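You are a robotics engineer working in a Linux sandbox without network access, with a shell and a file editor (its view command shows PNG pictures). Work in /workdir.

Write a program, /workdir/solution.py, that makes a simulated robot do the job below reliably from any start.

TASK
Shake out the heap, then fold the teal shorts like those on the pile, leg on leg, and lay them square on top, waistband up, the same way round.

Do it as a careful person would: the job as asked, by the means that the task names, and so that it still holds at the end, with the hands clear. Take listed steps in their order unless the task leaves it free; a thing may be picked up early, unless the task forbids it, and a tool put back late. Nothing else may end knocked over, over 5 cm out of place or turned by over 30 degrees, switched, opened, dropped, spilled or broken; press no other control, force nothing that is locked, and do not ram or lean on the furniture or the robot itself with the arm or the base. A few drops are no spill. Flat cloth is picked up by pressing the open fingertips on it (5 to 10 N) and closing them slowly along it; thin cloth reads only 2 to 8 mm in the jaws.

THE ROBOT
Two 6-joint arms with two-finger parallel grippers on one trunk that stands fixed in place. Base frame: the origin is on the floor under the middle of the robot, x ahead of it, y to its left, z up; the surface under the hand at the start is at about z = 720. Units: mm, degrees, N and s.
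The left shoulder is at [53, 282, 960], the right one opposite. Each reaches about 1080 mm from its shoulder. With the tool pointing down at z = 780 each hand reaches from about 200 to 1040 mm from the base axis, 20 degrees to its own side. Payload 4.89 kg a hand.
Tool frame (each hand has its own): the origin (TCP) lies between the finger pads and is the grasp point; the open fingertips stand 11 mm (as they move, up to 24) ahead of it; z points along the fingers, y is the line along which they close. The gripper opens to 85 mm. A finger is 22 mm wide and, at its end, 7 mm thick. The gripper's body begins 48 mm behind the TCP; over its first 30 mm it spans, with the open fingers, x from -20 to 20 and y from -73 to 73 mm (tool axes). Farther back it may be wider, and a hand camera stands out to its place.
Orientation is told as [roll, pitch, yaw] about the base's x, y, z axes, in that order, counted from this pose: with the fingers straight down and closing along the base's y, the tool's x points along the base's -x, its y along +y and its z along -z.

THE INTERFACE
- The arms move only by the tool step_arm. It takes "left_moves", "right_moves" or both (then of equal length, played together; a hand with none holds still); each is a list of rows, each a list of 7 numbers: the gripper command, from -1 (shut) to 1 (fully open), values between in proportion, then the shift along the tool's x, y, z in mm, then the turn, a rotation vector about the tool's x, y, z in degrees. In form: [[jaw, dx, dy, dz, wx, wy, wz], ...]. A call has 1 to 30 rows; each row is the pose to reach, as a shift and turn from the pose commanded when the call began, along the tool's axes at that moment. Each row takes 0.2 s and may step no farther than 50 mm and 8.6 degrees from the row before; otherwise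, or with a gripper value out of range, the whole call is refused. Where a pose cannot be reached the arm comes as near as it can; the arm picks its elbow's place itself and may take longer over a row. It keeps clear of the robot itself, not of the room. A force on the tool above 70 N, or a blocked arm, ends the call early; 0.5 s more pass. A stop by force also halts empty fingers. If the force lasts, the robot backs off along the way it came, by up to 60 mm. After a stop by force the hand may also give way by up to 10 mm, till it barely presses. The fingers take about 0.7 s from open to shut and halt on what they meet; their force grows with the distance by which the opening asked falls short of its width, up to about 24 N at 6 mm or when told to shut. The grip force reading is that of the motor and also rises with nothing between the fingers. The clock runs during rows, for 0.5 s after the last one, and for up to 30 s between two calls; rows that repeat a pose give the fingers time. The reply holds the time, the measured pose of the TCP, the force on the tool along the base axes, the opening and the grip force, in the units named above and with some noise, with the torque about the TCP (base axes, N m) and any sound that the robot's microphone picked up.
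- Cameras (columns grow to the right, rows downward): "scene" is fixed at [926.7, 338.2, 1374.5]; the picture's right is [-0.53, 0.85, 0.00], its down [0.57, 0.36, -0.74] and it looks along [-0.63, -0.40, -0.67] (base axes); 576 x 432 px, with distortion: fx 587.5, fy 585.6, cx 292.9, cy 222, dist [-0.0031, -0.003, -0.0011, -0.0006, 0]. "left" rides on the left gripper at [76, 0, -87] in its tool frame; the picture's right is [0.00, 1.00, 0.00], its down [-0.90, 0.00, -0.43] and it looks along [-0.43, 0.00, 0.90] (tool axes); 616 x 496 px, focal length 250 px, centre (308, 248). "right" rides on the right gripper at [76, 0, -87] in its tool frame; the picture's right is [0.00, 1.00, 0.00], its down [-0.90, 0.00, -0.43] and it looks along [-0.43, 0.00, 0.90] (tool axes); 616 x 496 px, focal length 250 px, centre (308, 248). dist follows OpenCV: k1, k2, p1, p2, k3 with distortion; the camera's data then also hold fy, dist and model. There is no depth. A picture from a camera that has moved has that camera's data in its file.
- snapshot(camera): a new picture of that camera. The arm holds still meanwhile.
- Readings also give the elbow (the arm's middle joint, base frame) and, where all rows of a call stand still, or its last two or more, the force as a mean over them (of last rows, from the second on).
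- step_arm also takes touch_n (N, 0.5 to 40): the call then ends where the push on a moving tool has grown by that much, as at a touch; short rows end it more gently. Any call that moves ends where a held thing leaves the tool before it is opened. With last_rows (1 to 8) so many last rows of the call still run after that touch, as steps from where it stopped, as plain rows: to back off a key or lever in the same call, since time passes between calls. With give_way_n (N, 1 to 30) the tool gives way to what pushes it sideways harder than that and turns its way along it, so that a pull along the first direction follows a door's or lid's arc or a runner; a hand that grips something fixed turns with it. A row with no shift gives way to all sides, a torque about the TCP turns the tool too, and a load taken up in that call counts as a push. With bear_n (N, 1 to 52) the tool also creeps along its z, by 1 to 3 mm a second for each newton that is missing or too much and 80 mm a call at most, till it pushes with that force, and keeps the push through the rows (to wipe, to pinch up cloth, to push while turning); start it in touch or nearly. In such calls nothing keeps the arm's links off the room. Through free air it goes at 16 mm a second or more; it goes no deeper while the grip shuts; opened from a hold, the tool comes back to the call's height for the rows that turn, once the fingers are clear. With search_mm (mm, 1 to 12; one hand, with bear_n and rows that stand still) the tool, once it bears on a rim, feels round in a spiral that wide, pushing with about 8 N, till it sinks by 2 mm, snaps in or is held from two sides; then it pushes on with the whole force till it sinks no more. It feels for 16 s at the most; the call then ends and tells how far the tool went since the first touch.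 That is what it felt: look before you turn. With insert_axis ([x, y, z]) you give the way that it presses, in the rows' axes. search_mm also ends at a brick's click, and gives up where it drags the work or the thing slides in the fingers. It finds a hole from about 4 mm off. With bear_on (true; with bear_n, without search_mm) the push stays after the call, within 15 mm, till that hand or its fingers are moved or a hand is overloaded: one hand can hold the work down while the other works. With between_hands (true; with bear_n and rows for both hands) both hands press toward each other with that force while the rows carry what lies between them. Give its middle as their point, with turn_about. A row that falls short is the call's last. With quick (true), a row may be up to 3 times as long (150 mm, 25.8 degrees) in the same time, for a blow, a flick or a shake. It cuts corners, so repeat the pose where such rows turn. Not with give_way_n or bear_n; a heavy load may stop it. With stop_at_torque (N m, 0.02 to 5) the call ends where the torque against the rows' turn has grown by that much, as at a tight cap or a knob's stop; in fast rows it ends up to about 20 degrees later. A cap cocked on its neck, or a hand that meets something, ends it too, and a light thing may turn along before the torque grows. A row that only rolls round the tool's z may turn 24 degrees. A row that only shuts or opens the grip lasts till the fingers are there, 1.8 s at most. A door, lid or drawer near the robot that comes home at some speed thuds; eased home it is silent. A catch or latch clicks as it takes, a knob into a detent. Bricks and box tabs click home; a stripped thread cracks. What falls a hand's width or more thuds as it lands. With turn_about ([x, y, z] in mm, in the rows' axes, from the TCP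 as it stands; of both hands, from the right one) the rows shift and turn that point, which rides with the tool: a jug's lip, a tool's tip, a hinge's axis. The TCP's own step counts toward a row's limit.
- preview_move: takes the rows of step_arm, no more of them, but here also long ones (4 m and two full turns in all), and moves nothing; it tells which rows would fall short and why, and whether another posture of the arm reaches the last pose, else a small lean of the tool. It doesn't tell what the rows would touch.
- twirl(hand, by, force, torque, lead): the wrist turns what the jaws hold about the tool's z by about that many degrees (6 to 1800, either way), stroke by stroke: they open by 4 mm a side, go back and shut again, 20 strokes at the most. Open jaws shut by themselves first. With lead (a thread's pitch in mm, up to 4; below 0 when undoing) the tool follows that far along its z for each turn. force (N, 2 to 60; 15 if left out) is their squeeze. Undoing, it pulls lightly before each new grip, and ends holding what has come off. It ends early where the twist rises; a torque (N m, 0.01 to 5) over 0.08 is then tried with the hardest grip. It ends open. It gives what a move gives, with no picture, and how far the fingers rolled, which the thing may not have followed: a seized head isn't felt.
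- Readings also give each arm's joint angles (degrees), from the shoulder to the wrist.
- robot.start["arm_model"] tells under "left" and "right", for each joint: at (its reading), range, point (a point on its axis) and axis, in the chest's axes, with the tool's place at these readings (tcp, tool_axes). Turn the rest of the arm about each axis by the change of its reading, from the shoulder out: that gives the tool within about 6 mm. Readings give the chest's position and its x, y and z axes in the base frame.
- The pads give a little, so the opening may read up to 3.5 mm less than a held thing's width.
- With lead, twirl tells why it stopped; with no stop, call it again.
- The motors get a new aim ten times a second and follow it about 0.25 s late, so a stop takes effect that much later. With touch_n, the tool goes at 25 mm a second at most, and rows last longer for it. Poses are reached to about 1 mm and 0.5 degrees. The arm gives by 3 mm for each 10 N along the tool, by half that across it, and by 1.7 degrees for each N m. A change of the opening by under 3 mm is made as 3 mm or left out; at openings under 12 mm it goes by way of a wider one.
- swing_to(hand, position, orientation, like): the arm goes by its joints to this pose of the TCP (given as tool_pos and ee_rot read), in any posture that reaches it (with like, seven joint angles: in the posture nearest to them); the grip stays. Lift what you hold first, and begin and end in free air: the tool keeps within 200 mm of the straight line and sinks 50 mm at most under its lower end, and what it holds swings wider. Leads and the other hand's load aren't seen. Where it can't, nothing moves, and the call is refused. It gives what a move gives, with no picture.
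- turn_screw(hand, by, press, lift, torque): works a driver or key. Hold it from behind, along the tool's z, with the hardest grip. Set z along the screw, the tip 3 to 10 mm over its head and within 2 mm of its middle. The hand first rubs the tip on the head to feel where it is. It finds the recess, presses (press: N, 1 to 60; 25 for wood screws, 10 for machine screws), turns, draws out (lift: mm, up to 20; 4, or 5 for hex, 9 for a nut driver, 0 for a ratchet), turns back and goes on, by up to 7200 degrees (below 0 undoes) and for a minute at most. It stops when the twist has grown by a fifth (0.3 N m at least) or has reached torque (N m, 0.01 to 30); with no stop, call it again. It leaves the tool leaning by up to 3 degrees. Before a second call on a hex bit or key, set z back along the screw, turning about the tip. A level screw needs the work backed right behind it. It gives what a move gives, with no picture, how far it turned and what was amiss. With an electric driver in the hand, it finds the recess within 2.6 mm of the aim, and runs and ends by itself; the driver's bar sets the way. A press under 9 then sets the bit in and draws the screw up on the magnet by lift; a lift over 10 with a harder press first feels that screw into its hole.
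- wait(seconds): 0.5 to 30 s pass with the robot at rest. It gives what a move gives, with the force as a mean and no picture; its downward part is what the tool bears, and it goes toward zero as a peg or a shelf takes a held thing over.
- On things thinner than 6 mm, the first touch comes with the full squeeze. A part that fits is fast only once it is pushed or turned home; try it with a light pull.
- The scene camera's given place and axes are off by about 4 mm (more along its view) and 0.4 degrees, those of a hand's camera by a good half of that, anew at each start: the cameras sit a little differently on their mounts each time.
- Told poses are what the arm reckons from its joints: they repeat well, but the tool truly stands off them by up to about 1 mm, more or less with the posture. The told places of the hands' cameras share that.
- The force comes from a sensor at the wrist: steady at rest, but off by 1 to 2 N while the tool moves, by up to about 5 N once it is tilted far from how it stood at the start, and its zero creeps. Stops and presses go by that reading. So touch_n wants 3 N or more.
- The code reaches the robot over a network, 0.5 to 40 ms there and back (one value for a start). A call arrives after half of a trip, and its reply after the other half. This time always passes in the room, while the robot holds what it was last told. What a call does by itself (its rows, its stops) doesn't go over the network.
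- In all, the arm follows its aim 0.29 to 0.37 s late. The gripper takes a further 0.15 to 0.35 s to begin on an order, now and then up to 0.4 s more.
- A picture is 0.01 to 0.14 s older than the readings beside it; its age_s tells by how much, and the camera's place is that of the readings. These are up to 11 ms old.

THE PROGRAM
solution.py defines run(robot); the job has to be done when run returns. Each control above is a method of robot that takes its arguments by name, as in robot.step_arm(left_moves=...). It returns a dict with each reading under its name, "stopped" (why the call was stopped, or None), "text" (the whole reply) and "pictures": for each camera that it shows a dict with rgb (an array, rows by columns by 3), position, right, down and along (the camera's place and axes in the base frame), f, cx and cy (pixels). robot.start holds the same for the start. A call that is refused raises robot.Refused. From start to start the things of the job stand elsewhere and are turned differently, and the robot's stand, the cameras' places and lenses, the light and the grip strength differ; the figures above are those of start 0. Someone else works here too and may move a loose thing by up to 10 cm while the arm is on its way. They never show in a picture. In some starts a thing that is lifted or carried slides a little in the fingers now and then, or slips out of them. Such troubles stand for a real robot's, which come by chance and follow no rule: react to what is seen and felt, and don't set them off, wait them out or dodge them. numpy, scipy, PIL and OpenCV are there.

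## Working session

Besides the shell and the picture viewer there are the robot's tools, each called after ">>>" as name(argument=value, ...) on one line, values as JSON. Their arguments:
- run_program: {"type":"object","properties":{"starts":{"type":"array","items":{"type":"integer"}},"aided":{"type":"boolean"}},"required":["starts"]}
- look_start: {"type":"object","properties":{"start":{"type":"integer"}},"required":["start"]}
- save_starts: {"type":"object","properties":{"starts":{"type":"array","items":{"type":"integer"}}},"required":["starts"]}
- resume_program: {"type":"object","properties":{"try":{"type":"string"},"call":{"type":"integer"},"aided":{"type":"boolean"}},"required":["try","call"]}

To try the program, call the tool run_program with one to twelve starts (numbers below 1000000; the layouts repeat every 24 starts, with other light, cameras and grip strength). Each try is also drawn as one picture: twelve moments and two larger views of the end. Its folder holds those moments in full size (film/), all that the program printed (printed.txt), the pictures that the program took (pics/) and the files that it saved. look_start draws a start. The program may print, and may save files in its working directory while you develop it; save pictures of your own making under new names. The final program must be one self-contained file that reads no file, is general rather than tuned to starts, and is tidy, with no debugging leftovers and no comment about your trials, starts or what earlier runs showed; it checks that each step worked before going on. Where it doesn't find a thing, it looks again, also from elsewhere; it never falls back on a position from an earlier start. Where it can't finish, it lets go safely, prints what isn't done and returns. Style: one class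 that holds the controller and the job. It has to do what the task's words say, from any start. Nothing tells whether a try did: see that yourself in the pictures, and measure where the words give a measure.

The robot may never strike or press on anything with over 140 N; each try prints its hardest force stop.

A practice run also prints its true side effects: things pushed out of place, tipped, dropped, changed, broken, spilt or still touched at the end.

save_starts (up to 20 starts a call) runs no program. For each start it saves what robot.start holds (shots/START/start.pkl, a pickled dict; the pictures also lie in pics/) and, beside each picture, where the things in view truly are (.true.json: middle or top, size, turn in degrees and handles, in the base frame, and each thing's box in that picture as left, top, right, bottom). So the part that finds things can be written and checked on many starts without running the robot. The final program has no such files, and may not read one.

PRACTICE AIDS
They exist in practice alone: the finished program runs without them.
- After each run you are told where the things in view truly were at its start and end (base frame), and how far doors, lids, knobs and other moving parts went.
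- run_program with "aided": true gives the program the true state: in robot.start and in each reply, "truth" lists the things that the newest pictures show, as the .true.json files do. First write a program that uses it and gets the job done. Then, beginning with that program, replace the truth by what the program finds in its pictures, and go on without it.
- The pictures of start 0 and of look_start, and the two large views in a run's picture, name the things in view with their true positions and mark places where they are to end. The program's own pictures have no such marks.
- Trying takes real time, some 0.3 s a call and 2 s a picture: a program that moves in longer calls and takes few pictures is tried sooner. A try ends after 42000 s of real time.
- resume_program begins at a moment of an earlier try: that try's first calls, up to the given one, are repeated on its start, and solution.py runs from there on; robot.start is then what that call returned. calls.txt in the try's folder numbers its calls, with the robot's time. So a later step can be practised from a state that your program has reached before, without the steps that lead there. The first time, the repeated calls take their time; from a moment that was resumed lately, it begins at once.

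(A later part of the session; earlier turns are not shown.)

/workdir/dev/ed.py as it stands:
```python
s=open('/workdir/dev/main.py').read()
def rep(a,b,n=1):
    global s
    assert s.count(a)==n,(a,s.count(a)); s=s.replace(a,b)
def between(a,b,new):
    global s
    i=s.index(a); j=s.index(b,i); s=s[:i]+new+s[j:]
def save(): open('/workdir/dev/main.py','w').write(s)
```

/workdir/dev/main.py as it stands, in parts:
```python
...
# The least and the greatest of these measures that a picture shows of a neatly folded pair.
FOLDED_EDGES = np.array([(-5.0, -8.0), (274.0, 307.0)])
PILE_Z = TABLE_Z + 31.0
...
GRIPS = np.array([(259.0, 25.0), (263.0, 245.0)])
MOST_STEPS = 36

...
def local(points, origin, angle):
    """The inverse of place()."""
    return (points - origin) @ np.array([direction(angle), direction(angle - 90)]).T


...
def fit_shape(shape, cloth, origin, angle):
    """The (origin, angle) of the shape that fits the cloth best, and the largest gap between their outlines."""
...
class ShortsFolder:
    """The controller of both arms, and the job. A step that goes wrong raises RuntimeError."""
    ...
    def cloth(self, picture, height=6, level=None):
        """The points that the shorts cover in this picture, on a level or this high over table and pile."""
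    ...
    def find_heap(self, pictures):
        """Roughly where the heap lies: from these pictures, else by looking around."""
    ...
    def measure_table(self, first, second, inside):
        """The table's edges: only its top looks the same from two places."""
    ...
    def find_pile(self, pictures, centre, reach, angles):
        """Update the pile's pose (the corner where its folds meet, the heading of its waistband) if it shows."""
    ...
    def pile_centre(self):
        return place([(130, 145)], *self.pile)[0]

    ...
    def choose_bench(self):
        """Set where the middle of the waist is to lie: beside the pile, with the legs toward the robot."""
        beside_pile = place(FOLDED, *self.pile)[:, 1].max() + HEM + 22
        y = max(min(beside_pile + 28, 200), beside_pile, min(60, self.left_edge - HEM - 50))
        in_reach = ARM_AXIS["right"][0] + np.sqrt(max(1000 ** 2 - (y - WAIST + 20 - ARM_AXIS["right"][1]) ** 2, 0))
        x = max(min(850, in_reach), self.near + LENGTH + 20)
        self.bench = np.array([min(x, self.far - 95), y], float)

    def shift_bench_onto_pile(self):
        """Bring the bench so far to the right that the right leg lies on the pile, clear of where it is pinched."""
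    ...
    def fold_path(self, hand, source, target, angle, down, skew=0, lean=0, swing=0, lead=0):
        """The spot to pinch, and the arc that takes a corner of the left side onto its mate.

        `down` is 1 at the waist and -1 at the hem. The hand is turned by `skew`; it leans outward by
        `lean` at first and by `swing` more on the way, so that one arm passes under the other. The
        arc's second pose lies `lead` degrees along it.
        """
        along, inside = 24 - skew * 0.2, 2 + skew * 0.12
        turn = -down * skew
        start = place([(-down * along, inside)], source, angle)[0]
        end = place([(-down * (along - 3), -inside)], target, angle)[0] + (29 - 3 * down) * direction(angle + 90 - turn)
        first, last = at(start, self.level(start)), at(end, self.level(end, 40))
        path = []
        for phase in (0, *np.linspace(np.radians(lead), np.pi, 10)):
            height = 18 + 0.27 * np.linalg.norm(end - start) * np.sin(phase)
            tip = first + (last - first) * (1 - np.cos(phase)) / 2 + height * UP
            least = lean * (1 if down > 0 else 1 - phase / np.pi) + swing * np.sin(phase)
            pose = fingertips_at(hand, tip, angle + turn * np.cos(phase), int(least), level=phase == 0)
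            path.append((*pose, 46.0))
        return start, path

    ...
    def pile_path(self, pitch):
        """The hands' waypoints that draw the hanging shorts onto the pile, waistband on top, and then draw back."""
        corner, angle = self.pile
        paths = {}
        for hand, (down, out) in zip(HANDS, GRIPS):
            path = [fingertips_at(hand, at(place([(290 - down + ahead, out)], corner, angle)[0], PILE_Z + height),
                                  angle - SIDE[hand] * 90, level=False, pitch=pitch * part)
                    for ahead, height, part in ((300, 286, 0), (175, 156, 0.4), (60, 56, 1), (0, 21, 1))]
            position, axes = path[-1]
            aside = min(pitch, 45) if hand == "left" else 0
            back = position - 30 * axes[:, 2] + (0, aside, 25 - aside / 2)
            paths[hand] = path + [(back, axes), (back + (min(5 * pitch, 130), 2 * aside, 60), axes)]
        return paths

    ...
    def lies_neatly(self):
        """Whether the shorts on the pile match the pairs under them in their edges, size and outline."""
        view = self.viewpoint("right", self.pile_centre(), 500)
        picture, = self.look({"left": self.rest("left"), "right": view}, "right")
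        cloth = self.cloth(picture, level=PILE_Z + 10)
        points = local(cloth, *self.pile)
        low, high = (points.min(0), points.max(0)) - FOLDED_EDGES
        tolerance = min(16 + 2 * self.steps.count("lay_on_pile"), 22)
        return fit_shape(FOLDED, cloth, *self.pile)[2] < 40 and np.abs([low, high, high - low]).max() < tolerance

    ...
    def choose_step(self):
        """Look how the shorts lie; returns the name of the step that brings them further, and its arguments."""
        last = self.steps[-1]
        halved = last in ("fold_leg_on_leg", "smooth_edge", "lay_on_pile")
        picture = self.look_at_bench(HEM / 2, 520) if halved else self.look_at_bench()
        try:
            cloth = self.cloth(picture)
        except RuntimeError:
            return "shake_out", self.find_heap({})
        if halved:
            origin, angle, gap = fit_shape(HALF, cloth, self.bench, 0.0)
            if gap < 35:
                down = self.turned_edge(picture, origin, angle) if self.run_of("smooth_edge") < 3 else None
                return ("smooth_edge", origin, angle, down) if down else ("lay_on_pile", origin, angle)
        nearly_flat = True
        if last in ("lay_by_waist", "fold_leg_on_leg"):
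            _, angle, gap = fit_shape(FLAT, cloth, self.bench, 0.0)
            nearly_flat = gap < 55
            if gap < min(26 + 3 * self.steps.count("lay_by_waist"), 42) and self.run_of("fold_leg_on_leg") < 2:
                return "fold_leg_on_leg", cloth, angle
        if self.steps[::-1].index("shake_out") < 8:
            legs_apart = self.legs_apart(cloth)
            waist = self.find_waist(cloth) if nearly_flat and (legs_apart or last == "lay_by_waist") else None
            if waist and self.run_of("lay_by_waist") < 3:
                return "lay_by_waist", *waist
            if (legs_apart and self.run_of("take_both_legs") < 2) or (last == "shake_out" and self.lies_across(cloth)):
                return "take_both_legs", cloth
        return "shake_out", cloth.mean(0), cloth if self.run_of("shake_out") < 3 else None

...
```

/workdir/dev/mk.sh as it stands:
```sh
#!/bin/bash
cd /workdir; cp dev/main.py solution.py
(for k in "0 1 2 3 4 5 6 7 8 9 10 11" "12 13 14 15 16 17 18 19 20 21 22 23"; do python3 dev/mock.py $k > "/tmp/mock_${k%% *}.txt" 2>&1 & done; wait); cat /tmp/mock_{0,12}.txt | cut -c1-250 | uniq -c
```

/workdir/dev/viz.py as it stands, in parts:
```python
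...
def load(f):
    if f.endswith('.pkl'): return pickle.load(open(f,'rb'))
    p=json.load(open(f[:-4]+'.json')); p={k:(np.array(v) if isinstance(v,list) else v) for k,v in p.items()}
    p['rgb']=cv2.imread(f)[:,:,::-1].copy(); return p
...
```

View /workdir/pics/m1.png

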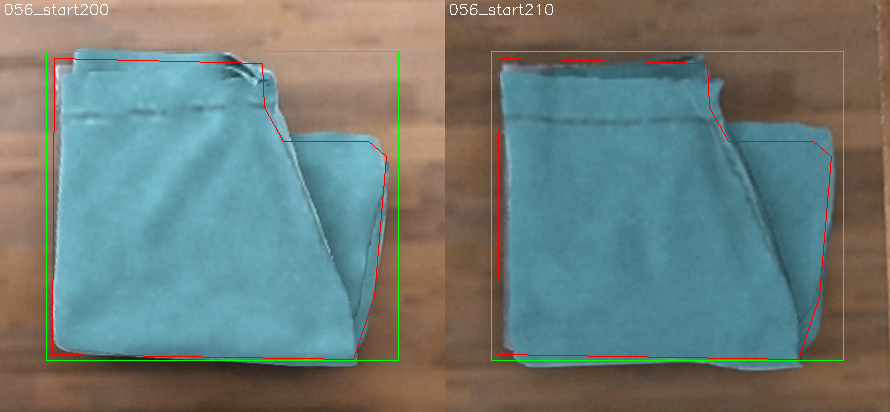

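View /workdir/pics/m.png

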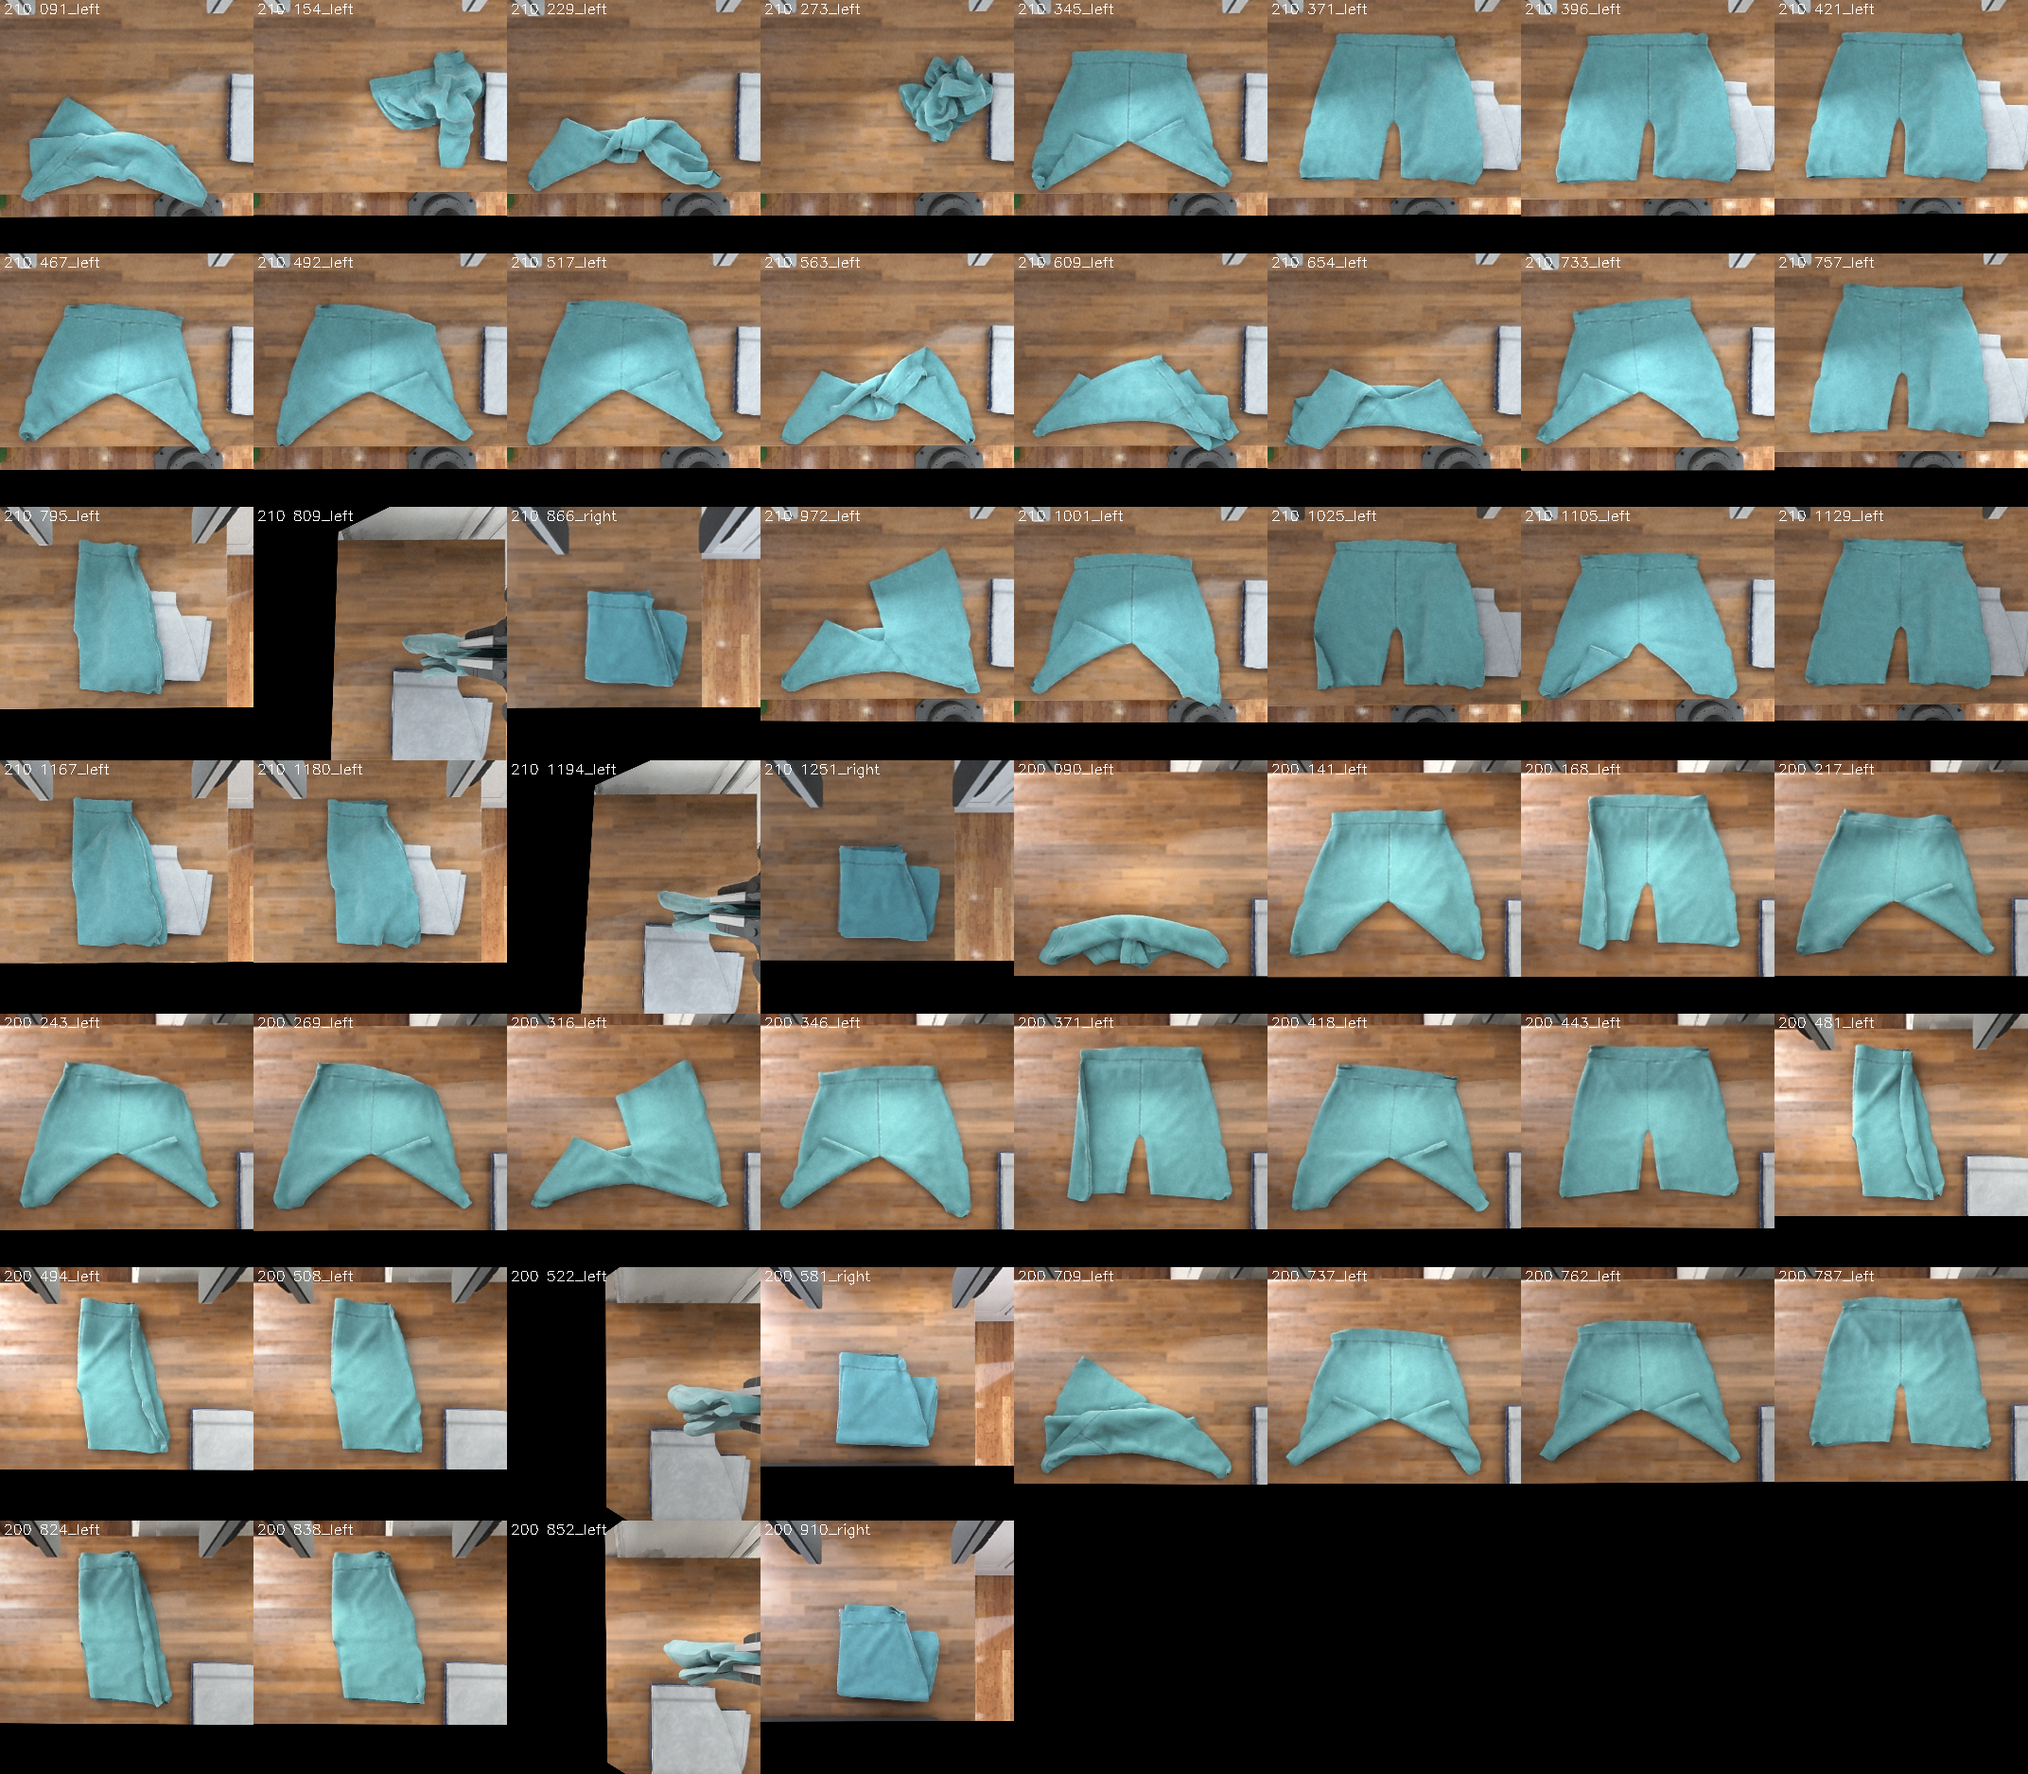

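```bash
cd /workdir; cat > dev/wid.py <<'E'
import sys,glob,json,re,cv2,numpy as np; sys.path.insert(0,'/workdir/dev')
import main as M
from scipy.ndimage import binary_fill_holes
def pic(f):
    j=json.load(open(f[:-4]+'.json')); p={k:(np.array(v,float) if isinstance(v,list) else v) for k,v in j.items()}
    p['rgb']=cv2.imread(f)[:,:,::-1].copy(); return p
num=lambda f:int(f.split('/')[-1].split('_')[0])
class R: start={h+k:v for h in M.HANDS for k,v in (('_tool_pos',[0,0,0]),('_ee_rot',[0,0,0]),('_width',85))}; Refused=KeyError
rows=[]
for d in sys.argv[1:]:
    fs=sorted(glob.glob(d+'/pics/*.png'),key=num); job=M.ShortsFolder(R)
    ps=[pic(f) for f in fs if 'scene' not in f]; fs=[f for f in fs if 'scene' not in f]
    rights=[ps[3],ps[5]]; job.bench=np.array([830.,100]); heap=job.find_heap({'scene':pic(d+'/pics/000_scene.png'),'left':ps[0] if 'left' in fs[0] else ps[1]})
    job.measure_table(ps[2],ps[4],heap); job.find_pile(rights,heap-(130,330),560,range(0,360,10)); job.choose_bench()
    if job.bench[1]>275: job.shift_bench_onto_pile()
    for i in range(6,len(fs)-4):
        # bench pair, hover pair, result
        if 'left' in fs[i] and num(fs[i+1])==num(fs[i])+1 and 'left' in fs[i+2] and num(fs[i+3])==num(fs[i+2])+1 and ps[i+2]['position'][2]<1190 and abs(ps[i+2]['right'][1])<0.5:
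            job.find_pile([ps[i+1]],job.pile_centre(),400,job.pile[1]+np.arange(-30,31,10))
            c=job.cloth(ps[i]); o,a,g=M.fit_shape(M.HALF,c,job.bench,0.); P=M.local(c,o,a)
            up=P[P[:,0]>-270]; leg=P[P[:,0]<-380]
            fold=[P[abs(P[:,0]+u)<25,1].min() for u in (30,140,250)]
            try: c2=job.cloth(ps[i+4],level=M.PILE_Z+10)
            except RuntimeError: continue
            Q=M.local(c2,*job.pile); lo,hi=(Q.min(0),Q.max(0))-M.FOLDED_EDGES; g2=M.fit_shape(M.FOLDED,c2,*job.pile)[2]
            notch=Q[Q[:,1]>240,0].max()-196
            print(d[5:],'half: fold',np.round(fold),'hem out %.0f'%leg[:,1].max(),'W %.0f'%(leg[:,1].max()-up[:,1].min()),'top %.0f bottom %.0f'%(P[:,0].max(),P[P[:,1]>200,0].min()),'| low',lo.round(),'high',hi.round(),'size',(hi-lo).round(),'gap %.0f notch %.0f'%(g2,notch))
            rows.append([int(d[5:8]),*fold,leg[:,1].max(),P[:,0].max(),P[P[:,1]>200,0].min(),*lo,*hi,notch])
np.save('/tmp/wid.npy',rows)
E
python3 dev/wid.py runs/052_* runs/054_* runs/056_*
```

```text
052_start100 half: fold [3. 1. 1.] hem out 305 W 304 top 9 bottom -469 | low [-2. -2.] high [-7. -1.] size [-5.  1.] gap 14 notch 3
052_start101 half: fold [ 2. -1. -1.] hem out 316 W 319 top 8 bottom -468 | low [-8. -0.] high [-16.   8.] size [-8.  9.] gap 15 notch -11
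052_start114 half: fold [9. 8. 7.] hem out 306 W 300 top 7 bottom -465 | low [6. 3.] high [ -1. -11.] size [ -7. -14.] gap 17 notch 24
052_start115 half: fold [ 0. -1.  2.] hem out 309 W 310 top 10 bottom -473 | low [-7.  1.] high [-3.  5.] size [4. 4.] gap 12 notch -6
052_start115 half: fold [2. 2. 7.] hem out 318 W 316 top 9 bottom -471 | low [-13.   4.] high [-10.   9.] size [3. 5.] gap 20 notch 3
052_start116 half: fold [ 0. -2.  1.] hem out 306 W 309 top 10 bottom -480 | low [-5.  2.] high [-8. -2.] size [-3. -4.] gap 12 notch 6
052_start118 half: fold [-2. -3.  0.] hem out 306 W 310 top 9 bottom -475 | low [-6. -0.] high [-14.  -9.] size [-8. -9.] gap 12 notch 13
052_start98 half: fold [2. 0. 5.] hem out 306 W 306 top 10 bottom -476 | low [0. 2.] high [-6. -8.] size [ -6. -10.] gap 17 notch 17
054_start120 half: fold [-2. -1.  8.] hem out 302 W 304 top 5 bottom -474 | low [-3.  1.] high [ -3. -15.] size [  1. -15.] gap 13 notch 15
054_start121 half: fold [-2. -4. -0.] hem out 310 W 314 top 13 bottom -478 | low [ -3. -13.] high [ 4. -7.] size [7. 6.] gap 20 notch 21
054_start123 half: fold [-2.  1. 10.] hem out 290 W 292 top 1 bottom -470 | low [-10.  15.] high [ -8. -26.] size [  2. -41.] gap 37 notch 31
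054_start124 half: fold [-0. -2.  0.] hem out 303 W 307 top 10 bottom -477 | low [-1. -4.] high [-14. -15.] size [-13. -11.] gap 23 notch 20
054_start125 half: fold [-1. -3.  5.] hem out 301 W 305 top 7 bottom -474 | low [-4.  1.] high [ -8. -10.] size [ -4. -11.] gap 10 notch -4
054_start127 half: fold [ 4. -3.  3.] hem out 303 W 308 top 12 bottom -473 | low [-3.  2.] high [ -1. -17.] size [  2. -19.] gap 16 notch 10
054_start129 half: fold [-0. -0.  3.] hem out 311 W 312 top 13 bottom -480 | low [2. 4.] high [7. 4.] size [ 4. -0.] gap 18 notch 18
054_start132 half: fold [-1.  1.  8.] hem out 311 W 312 top 19 bottom -473 | low [-7. -1.] high [  7. -12.] size [ 14. -11.] gap 18 notch 13
054_start138 half: fold [ 6.  0. -0.] hem out 309 W 310 top 4 bottom -462 | low [2. 4.] high [ 4. -2.] size [ 2. -6.] gap 26 notch 27
054_start139 half: fold [-0. -2. -4.] hem out 318 W 323 top 7 bottom -469 | low [-3.  1.] high [-1.  5.] size [2. 4.] gap 19 notch 9
056_start200 half: fold [ 1. -1.  2.] hem out 303 W 305 top 9 bottom -470 | low [-3.  5.] high [ -9. -14.] size [ -6. -19.] gap 12 notch -0
056_start200 half: fold [2. 0. 4.] hem out 302 W 302 top 9 bottom -472 | low [-5.  8.] high [-0. -9.] size [  4. -17.] gap 12 notch 3
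056_start201 half: fold [3. 1. 3.] hem out 305 W 304 top 11 bottom -471 | low [3. 1.] high [ -2. -10.] size [ -5. -11.] gap 20 notch 20
056_start202 half: fold [ 5.  1. -3.] hem out 317 W 320 top 9 bottom -469 | low [-3. -0.] high [-2.  2.] size [0. 2.] gap 13 notch 1
056_start203 half: fold [-2. -0. -0.] hem out 311 W 314 top 13 bottom -473 | low [-7.  0.] high [-8.  3.] size [-0.  3.] gap 12 notch -4
056_start204 half: fold [ 1. -1.  6.] hem out 298 W 300 top 14 bottom -470 | low [-12.   5.] high [ -6. -17.] size [  6. -22.] gap 24 notch 9
056_start204 half: fold [ 0. -0.  4.] hem out 304 W 304 top 11 bottom -473 | low [-2.  1.] high [ -7. -13.] size [ -5. -14.] gap 23 notch -4
056_start205 half: fold [-1.  1.  8.] hem out 305 W 307 top 16 bottom -470 | low [-6. -6.] high [-0. -5.] size [5. 1.] gap 11 notch 2
056_start206 half: fold [1. 4. 4.] hem out 300 W 299 top 10 bottom -468 | low [-0.  5.] high [ -2. -12.] size [ -1. -17.] gap 18 notch 18
056_start207 half: fold [4. 2. 5.] hem out 306 W 304 top 8 bottom -476 | low [  4. -14.] high [ 32. -16.] size [28. -3.] gap 36 notch 3
056_start207 half: fold [1. 4. 6.] hem out 310 W 310 top 5 bottom -478 | low [-1.  2.] high [-1.  1.] size [ 0. -1.] gap 10 notch 11
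056_start208 half: fold [-0. -4.  1.] hem out 302 W 306 top 9 bottom -476 | low [-6. -1.] high [-1. -2.] size [ 5. -1.] gap 13 notch -3
056_start209 half: fold [-4. -4. -0.] hem out 316 W 320 top 13 bottom -477 | low [-1. -8.] high [4. 5.] size [ 5. 13.] gap 17 notch 10
056_start210 half: fold [3. 2. 5.] hem out 304 W 302 top 6 bottom -467 | low [ 2. 10.] high [ 2. -9.] size [  0. -19.] gap 21 notch 25
056_start210 half: fold [ 2. -0. 10.] hem out 298 W 298 top -2 bottom -470 | low [-4.  7.] high [-5. -9.] size [ -1. -16.] gap 14 notch 16
056_start211 half: fold [-1. -3.  3.] hem out 305 W 308 top 6 bottom -475 | low [-7.  4.] high [ -7. -11.] size [ -0. -14.] gap 20 notch -1
```

```bash
cd /workdir; python3 - <<'E'
import re
s=open('dev/wid.py').read()
s=s[:s.index("    for i in range(6")]+'''    out=[]
    for i in range(6,len(fs)-1):
        if 'left' in fs[i] and num(fs[i+1])==num(fs[i])+1 and abs(ps[i]['right'][1])>0.8:
            try: c=job.cloth(ps[i])
            except RuntimeError: continue
            if ps[i]['position'][2]>1300:
                o,a,g=M.fit_shape(M.FLAT,c,job.bench,0.)
                if g<60:
                    P=M.local(c,o,a); w=P[P[:,0]>-35,1]; m=(w.max()+w.min())/2
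                    out.append('FL%.0f[%.0f|%.0f w%.0f]'%(g,m-P[:,1].min(),P[:,1].max()-m,np.ptp(w)/2))
            else:
                o,a,g=M.fit_shape(M.HALF,c,job.bench,0.); P=M.local(c,o,a)
                if g<40: out.append('H[W%.0f w%.0f]'%(P[:,1].max()-P[P[:,0]>-270,1].min(),np.ptp(P[P[:,0]>-35,1])))
    print(d[5:],*out)
'''
open('dev/wid2.py','w').write(s)
E
python3 dev/wid2.py runs/054_* runs/056_*
```

```text
054_start120 FL24[288|286 w187] H[W304 w186]
054_start121 FL14[304|300 w190] H[W309 w189] H[W314 w189]
054_start123 FL29[301|278 w189] FL24[300|282 w192] H[W304 w186] H[W292 w184]
054_start124 FL21[291|295 w187] H[W301 w177] H[W307 w192]
054_start125 FL45[262|300 w181] FL59[256|289 w189] FL27[285|283 w187] H[W305 w192]
054_start126 FL29[282|286 w186] FL24[290|286 w189] H[W305 w186]
054_start127 FL23[283|289 w185] H[W307 w178] H[W308 w180]
054_start129 FL55[246|297 w192] FL23[287|287 w192] H[W312 w194]
054_start130 FL21[282|293 w188] H[W318 w188] H[W313 w190]
054_start132 FL13[303|306 w186] H[W312 w185]
054_start138 FL26[299|279 w188] H[W313 w185] H[W310 w186]
054_start139 FL20[288|294 w191] H[W326 w187] H[W323 w195]
056_start200 FL28[283|285 w192] H[W302 w177] H[W302 w180] H[W305 w187] FL24[287|290 w190] H[W305 w185] H[W302 w184]
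056_start201 FL21[288|297 w184] H[W304 w186]
056_start202 FL19[292|291 w186] H[W320 w180]
056_start203 FL26[290|288 w192] H[W314 w187] H[W314 w193]
056_start204 FL24[291|291 w182] H[W295 w173] H[W300 w181] FL25[281|287 w190] H[W304 w187]
056_start205 FL17[289|285 w189] H[W308 w183] H[W307 w187]
056_start206 FL59[246|294 w178] FL24[286|292 w186] H[W299 w183]
056_start207 FL25[283|283 w191] H[W304 w179] FL26[283|285 w189] H[W310 w182]
056_start208 FL36[293|284 w186] FL40[288|280 w189] FL24[293|290 w189] H[W308 w191] H[W306 w192]
056_start209 FL17[295|301 w193] H[W320 w192]
056_start210 FL34[296|274 w188] FL43[297|263 w189] FL36[298|266 w190] FL34[289|270 w188] H[W302 w185] FL56[259|274 w190] FL27[301|280 w189] H[W305 w183] H[W298 w186]
056_start211 FL22[294|288 w193] H[W301 w176] H[W308 w205]
```

```bash
cd /workdir; python3 - <<'E'
exec(open('/workdir/dev/ed.py').read())
rep('(29 - 3 * down)','(35 - 6 * down)')
rep('FOLDED_EDGES = np.array([(-5.0, -8.0), (274.0, 307.0)])','FOLDED_EDGES = np.array([(-5.0, -9.0), (275.0, 309.0)])')
rep('290 - down + ahead','293 - down + ahead')
rep('MOST_STEPS = 36','MOST_STEPS = 48')
rep('tolerance = min(16 + 2 * self.steps.count("lay_on_pile"), 22)','tolerance = 17 if len(self.steps) < MOST_STEPS / 2 else 22')
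rep('min(26 + 3 * self.steps.count("lay_by_waist"), 42)','min(28 + 4 * self.steps.count("lay_by_waist"), 40)')
save()
E
dev/mk.sh | grep -v Done | tr '\n' ';'; awk 'length>120' dev/main.py; cp dev/main.py dev/main_v8.py; cmp dev/main.py solution.py
```

```text
      2 Trying again: the arms can't reach the left side of the shorts;      1 0 done 192 105 [875.  45.];      1 1 done 153 82 [850. 110.];      1 2 done 152 82 [850. 145.];      1 3 done 150 82 [875.  91.];      1 4 done 149 79 [820.  78.];      1 5 done 148 79 [816. 110.];      1 6 done 152 82 [850. 175.];      1 7 done 148 79 [850.  79.];      1 8 done 148 79 [820. 102.];      1 9 done 151 82 [850. 106.];      1 10 done 152 82 [840. 249.];      1 11 done 152 82 [850. 150.];      5 Trying again: the shorts do not lie neatly on the pile;      1 12 done 890 482 [ 850. -114.];      1 13 done 151 82 [850.  60.];      1 14 done 152 82 [850. 197.];      1 15 done 151 82 [850. 114.];      1 16 done 153 82 [850. 151.];      1 17 done 152 82 [850. 138.];      1 18 done 150 82 [850. 196.];      1 19 done 152 82 [808. 200.];      1 20 done 152 82 [812. 200.];      1 21 done 152 82 [850. 216.];      1 22 done 152 82 [914. 143.];      1 23 done 152 82 [840. 200.];
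```

>>> run_program(starts=[212,213,214,215,216,217,218,219,220,221,222,223])

```text
start 212: the program ran to its end; ended at 290 s after 264 calls; force stops 0; side effects: none; picture: runs/057_start212/film.png
truly, at the start (base frame, mm): teal shorts middle [545.0, 104.0, 752.0], its own corners (two of the hem, then the upper outer ends) [[565.0, 150.0, 721.0], [454.0, 163.0, 721.0], [415.0, 54.0, 725.0], [546.0, 5.0, 723.0]], the middle of its top edge [463.0, 95.0, 721.0], 18% lying open; folded grey shorts middle [338.0, -301.0, 744.0], turned -96.0 degrees; folded blue shorts middle [326.0, -300.0, 728.0], turned -97.0 degrees
truly, at the end (base frame, mm): teal shorts middle [325.0, -281.0, 762.0], its own corners (two of the hem, then the upper outer ends) [[375.0, -443.0, 769.0], [364.0, -436.0, 754.0], [462.0, -360.0, 782.0], [469.0, -323.0, 765.0]], the middle of its top edge [489.0, -186.0, 765.0], 31% lying open; folded grey shorts middle [338.0, -301.0, 744.0], turned -96.0 degrees; folded blue shorts middle [326.0, -300.0, 728.0], turned -97.0 degrees
Done: the shorts lie folded on the pile.

start 213: the program ran to its end; ended at 216 s after 207 calls; force stops 0; side effects: none; picture: runs/057_start213/film.png
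truly, at the start (base frame, mm): teal shorts middle [644.0, 70.0, 752.0], its own corners (two of the hem, then the upper outer ends) [[642.0, 119.0, 721.0], [537.0, 83.0, 721.0], [549.0, -32.0, 725.0], [688.0, -20.0, 723.0]], the middle of its top edge [574.0, 26.0, 721.0], 18% lying open; folded grey shorts middle [470.0, -293.0, 744.0], turned -75.0 degrees; folded blue shorts middle [459.0, -289.0, 728.0], turned -76.0 degrees
truly, at the end (base frame, mm): teal shorts middle [452.0, -278.0, 762.0], its own corners (two of the hem, then the upper outer ends) [[546.0, -415.0, 753.0], [565.0, -429.0, 766.0], [614.0, -281.0, 755.0], [598.0, -291.0, 773.0]], the middle of its top edge [563.0, -119.0, 769.0], 31% lying open; folded grey shorts middle [470.0, -293.0, 744.0], turned -75.0 degrees; folded blue shorts middle [459.0, -289.0, 728.0], turned -76.0 degrees
Done: the shorts lie folded on the pile.

start 214: the program ran to its end; ended at 414 s after 360 calls; force stops 0; side effects: none; picture: runs/057_start214/film.png
truly, at the start (base frame, mm): teal shorts middle [784.0, 21.0, 752.0], its own corners (two of the hem, then the upper outer ends) [[802.0, 67.0, 721.0], [691.0, 78.0, 721.0], [655.0, -32.0, 725.0], [786.0, -79.0, 723.0]], the middle of its top edge [702.0, 10.0, 721.0], 18% lying open; folded grey shorts middle [660.0, -373.0, 744.0], turned -87.0 degrees; folded blue shorts middle [650.0, -376.0, 728.0], turned -88.0 degrees
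truly, at the end (base frame, mm): teal shorts middle [642.0, -359.0, 762.0], its own corners (two of the hem, then the upper outer ends) [[699.0, -488.0, 754.0], [720.0, -506.0, 761.0], [797.0, -391.0, 766.0], [771.0, -411.0, 769.0]], the middle of its top edge [787.0, -239.0, 770.0], 31% lying open; folded grey shorts middle [660.0, -373.0, 744.0], turned -87.0 degrees; folded blue shorts middle [650.0, -376.0, 728.0], turned -88.0 degrees
Done: the shorts lie folded on the pile.

start 215: the program ran to its end; ended at 229 s after 220 calls; force stops 0; side effects: none; picture: runs/057_start215/film.png
truly, at the start (base frame, mm): teal shorts middle [508.0, 73.0, 752.0], its own corners (two of the hem, then the upper outer ends) [[505.0, 123.0, 721.0], [400.0, 85.0, 721.0], [414.0, -30.0, 725.0], [553.0, -16.0, 723.0]], the middle of its top edge [439.0, 28.0, 721.0], 18% lying open; folded grey shorts middle [366.0, -304.0, 744.0], turned -93.0 degrees; folded blue shorts middle [355.0, -307.0, 728.0], turned -94.0 degrees
truly, at the end (base frame, mm): teal shorts middle [352.0, -288.0, 761.0], its own corners (two of the hem, then the upper outer ends) [[416.0, -432.0, 754.0], [410.0, -476.0, 746.0], [512.0, -333.0, 755.0], [481.0, -332.0, 772.0]], the middle of its top edge [500.0, -160.0, 771.0], 32% lying open; folded grey shorts middle [366.0, -304.0, 744.0], turned -93.0 degrees; folded blue shorts middle [355.0, -307.0, 728.0], turned -94.0 degrees
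Done: the shorts lie folded on the pile.

start 216: the program ran to its end; ended at 238 s after 233 calls; force stops 0; side effects: none; picture: runs/057_start216/film.png
truly, at the start (base frame, mm): teal shorts middle [591.0, 151.0, 752.0], its own corners (two of the hem, then the upper outer ends) [[582.0, 199.0, 721.0], [483.0, 148.0, 721.0], [512.0, 36.0, 725.0], [648.0, 69.0, 723.0]], the middle of its top edge [529.0, 97.0, 721.0], 18% lying open; folded grey shorts middle [417.0, -249.0, 744.0], turned -74.0 degrees; folded blue shorts middle [404.0, -245.0, 728.0], turned -75.0 degrees
truly, at the end (base frame, mm): teal shorts middle [402.0, -234.0, 762.0], its own corners (two of the hem, then the upper outer ends) [[481.0, -363.0, 754.0], [513.0, -384.0, 762.0], [567.0, -214.0, 747.0], [539.0, -249.0, 772.0]], the middle of its top edge [514.0, -85.0, 772.0], 32% lying open; folded grey shorts middle [417.0, -249.0, 744.0], turned -74.0 degrees; folded blue shorts middle [404.0, -245.0, 728.0], turned -75.0 degrees
Done: the shorts lie folded on the pile.

start 217: the program ran to its end; ended at 473 s after 408 calls; force stops 0; side effects: none; picture: runs/057_start217/film.png
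truly, at the start (base frame, mm): teal shorts middle [766.0, -14.0, 752.0], its own corners (two of the hem, then the upper outer ends) [[776.0, 34.0, 721.0], [665.0, 25.0, 721.0], [648.0, -89.0, 725.0], [786.0, -112.0, 723.0]], the middle of its top edge [687.0, -39.0, 721.0], 18% lying open; folded grey shorts middle [599.0, -413.0, 744.0], turned -98.0 degrees; folded blue shorts middle [588.0, -410.0, 728.0], turned -99.0 degrees
truly, at the end (base frame, mm): teal shorts middle [595.0, -404.0, 761.0], its own corners (two of the hem, then the upper outer ends) [[631.0, -552.0, 754.0], [633.0, -583.0, 751.0], [749.0, -461.0, 747.0], [717.0, -476.0, 766.0]], the middle of its top edge [759.0, -306.0, 771.0], 32% lying open; folded grey shorts middle [599.0, -413.0, 744.0], turned -98.0 degrees; folded blue shorts middle [588.0, -410.0, 728.0], turned -99.0 degrees
Done: the shorts lie folded on the pile.

start 218: the program ran to its end; ended at 256 s after 246 calls; force stops 0; side effects: none; picture: runs/057_start218/film.png
truly, at the start (base frame, mm): teal shorts middle [632.0, 51.0, 752.0], its own corners (two of the hem, then the upper outer ends) [[652.0, 97.0, 721.0], [541.0, 110.0, 721.0], [502.0, 1.0, 725.0], [633.0, -48.0, 723.0]], the middle of its top edge [550.0, 42.0, 721.0], 18% lying open; folded grey shorts middle [473.0, -381.0, 744.0], turned -81.0 degrees; folded blue shorts middle [464.0, -381.0, 728.0], turned -82.0 degrees
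truly, at the end (base frame, mm): teal shorts middle [463.0, -360.0, 761.0], its own corners (two of the hem, then the upper outer ends) [[547.0, -504.0, 754.0], [556.0, -531.0, 753.0], [628.0, -373.0, 756.0], [608.0, -370.0, 774.0]], the middle of its top edge [584.0, -197.0, 767.0], 32% lying open; folded grey shorts middle [473.0, -381.0, 744.0], turned -81.0 degrees; folded blue shorts middle [464.0, -381.0, 728.0], turned -82.0 degrees
Done: the shorts lie folded on the pile.

start 219: the program ran to its end; ended at 572 s after 545 calls; force stops 0; side effects: none; picture: runs/057_start219/film.png
truly, at the start (base frame, mm): teal shorts middle [543.0, 215.0, 752.0], its own corners (two of the hem, then the upper outer ends) [[573.0, 254.0, 721.0], [469.0, 294.0, 721.0], [405.0, 197.0, 725.0], [520.0, 118.0, 723.0]], the middle of its top edge [462.0, 226.0, 721.0], 18% lying open; folded grey shorts middle [409.0, -184.0, 744.0], turned -85.0 degrees; folded blue shorts middle [400.0, -186.0, 728.0], turned -86.0 degrees
truly, at the end (base frame, mm): teal shorts middle [405.0, -179.0, 762.0], its own corners (two of the hem, then the upper outer ends) [[490.0, -344.0, 753.0], [479.0, -322.0, 753.0], [539.0, -214.0, 775.0], [554.0, -211.0, 750.0]], the middle of its top edge [557.0, -56.0, 765.0], 31% lying open; folded grey shorts middle [409.0, -184.0, 744.0], turned -85.0 degrees; folded blue shorts middle [400.0, -186.0, 728.0], turned -86.0 degrees
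Trying again: the shorts do not lie neatly on the pile
Done: the shorts lie folded on the pile.

start 220: the program ran to its end; ended at 297 s after 271 calls; force stops 0; side effects: none; picture: runs/057_start220/film.png
truly, at the start (base frame, mm): teal shorts middle [577.0, 4.0, 752.0], its own corners (two of the hem, then the upper outer ends) [[582.0, 53.0, 721.0], [473.0, 32.0, 721.0], [469.0, -84.0, 725.0], [608.0, -91.0, 723.0]], the middle of its top edge [502.0, -30.0, 721.0], 18% lying open
truly, at the end (base frame, mm): teal shorts middle [290.0, -413.0, 762.0], its own corners (two of the hem, then the upper outer ends) [[339.0, -559.0, 755.0], [326.0, -569.0, 765.0], [454.0, -452.0, 760.0], [430.0, -449.0, 773.0]], the middle of its top edge [441.0, -269.0, 767.0], 32% lying open; folded grey shorts middle [309.0, -432.0, 744.0], turned -89.0 degrees; folded blue shorts middle [298.0, -438.0, 728.0], turned -90.0 degrees
Done: the shorts lie folded on the pile.

start 221: the program ran to its end; ended at 265 s after 250 calls; force stops 0; side effects: none; picture: runs/057_start221/film.png
truly, at the start (base frame, mm): teal shorts middle [551.0, -5.0, 752.0], its own corners (two of the hem, then the upper outer ends) [[552.0, 45.0, 721.0], [445.0, 16.0, 721.0], [448.0, -99.0, 725.0], [588.0, -98.0, 723.0]], the middle of its top edge [478.0, -43.0, 721.0], 18% lying open
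truly, at the end (base frame, mm): teal shorts middle [326.0, -380.0, 762.0], its own corners (two of the hem, then the upper outer ends) [[374.0, -522.0, 758.0], [396.0, -570.0, 753.0], [480.0, -429.0, 752.0], [456.0, -434.0, 770.0]], the middle of its top edge [471.0, -251.0, 768.0], 31% lying open; folded grey shorts middle [339.0, -402.0, 744.0], turned -93.0 degrees; folded blue shorts middle [327.0, -405.0, 728.0], turned -95.0 degrees
Done: the shorts lie folded on the pile.

start 222: the program ran to its end; ended at 373 s after 347 calls; force stops 0; side effects: none; picture: runs/057_start222/film.png
truly, at the start (base frame, mm): teal shorts middle [668.0, 41.0, 752.0], its own corners (two of the hem, then the upper outer ends) [[695.0, 82.0, 721.0], [588.0, 115.0, 721.0], [531.0, 14.0, 725.0], [651.0, -57.0, 723.0]], the middle of its top edge [585.0, 47.0, 721.0], 18% lying open; folded grey shorts middle [502.0, -356.0, 744.0], turned -79.0 degrees; folded blue shorts middle [494.0, -355.0, 728.0], turned -80.0 degrees
truly, at the end (base frame, mm): teal shorts middle [488.0, -343.0, 762.0], its own corners (two of the hem, then the upper outer ends) [[571.0, -463.0, 753.0], [587.0, -491.0, 746.0], [652.0, -369.0, 762.0], [631.0, -358.0, 774.0]], the middle of its top edge [615.0, -186.0, 760.0], 31% lying open; folded grey shorts middle [502.0, -356.0, 744.0], turned -79.0 degrees; folded blue shorts middle [494.0, -355.0, 728.0], turned -80.0 degrees
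Done: the shorts lie folded on the pile.

start 223: the program ran to its end; ended at 304 s after 280 calls; force stops 0; side effects: none; picture: runs/057_start223/film.png
truly, at the start (base frame, mm): teal shorts middle [567.0, -66.0, 752.0], its own corners (two of the hem, then the upper outer ends) [[585.0, -20.0, 721.0], [474.0, -10.0, 721.0], [438.0, -120.0, 725.0], [570.0, -166.0, 723.0]], the middle of its top edge [485.0, -77.0, 721.0], 18% lying open; folded grey shorts middle [373.0, -434.0, 744.0], turned -88.0 degrees; folded blue shorts middle [362.0, -438.0, 728.0], turned -89.0 degrees
truly, at the end (base frame, mm): teal shorts middle [363.0, -420.0, 762.0], its own corners (two of the hem, then the upper outer ends) [[440.0, -582.0, 753.0], [413.0, -545.0, 756.0], [488.0, -441.0, 784.0], [506.0, -458.0, 765.0]], the middle of its top edge [516.0, -299.0, 764.0], 31% lying open; folded grey shorts middle [373.0, -434.0, 744.0], turned -88.0 degrees; folded blue shorts middle [362.0, -438.0, 728.0], turned -89.0 degrees
Done: the shorts lie folded on the pile.
```

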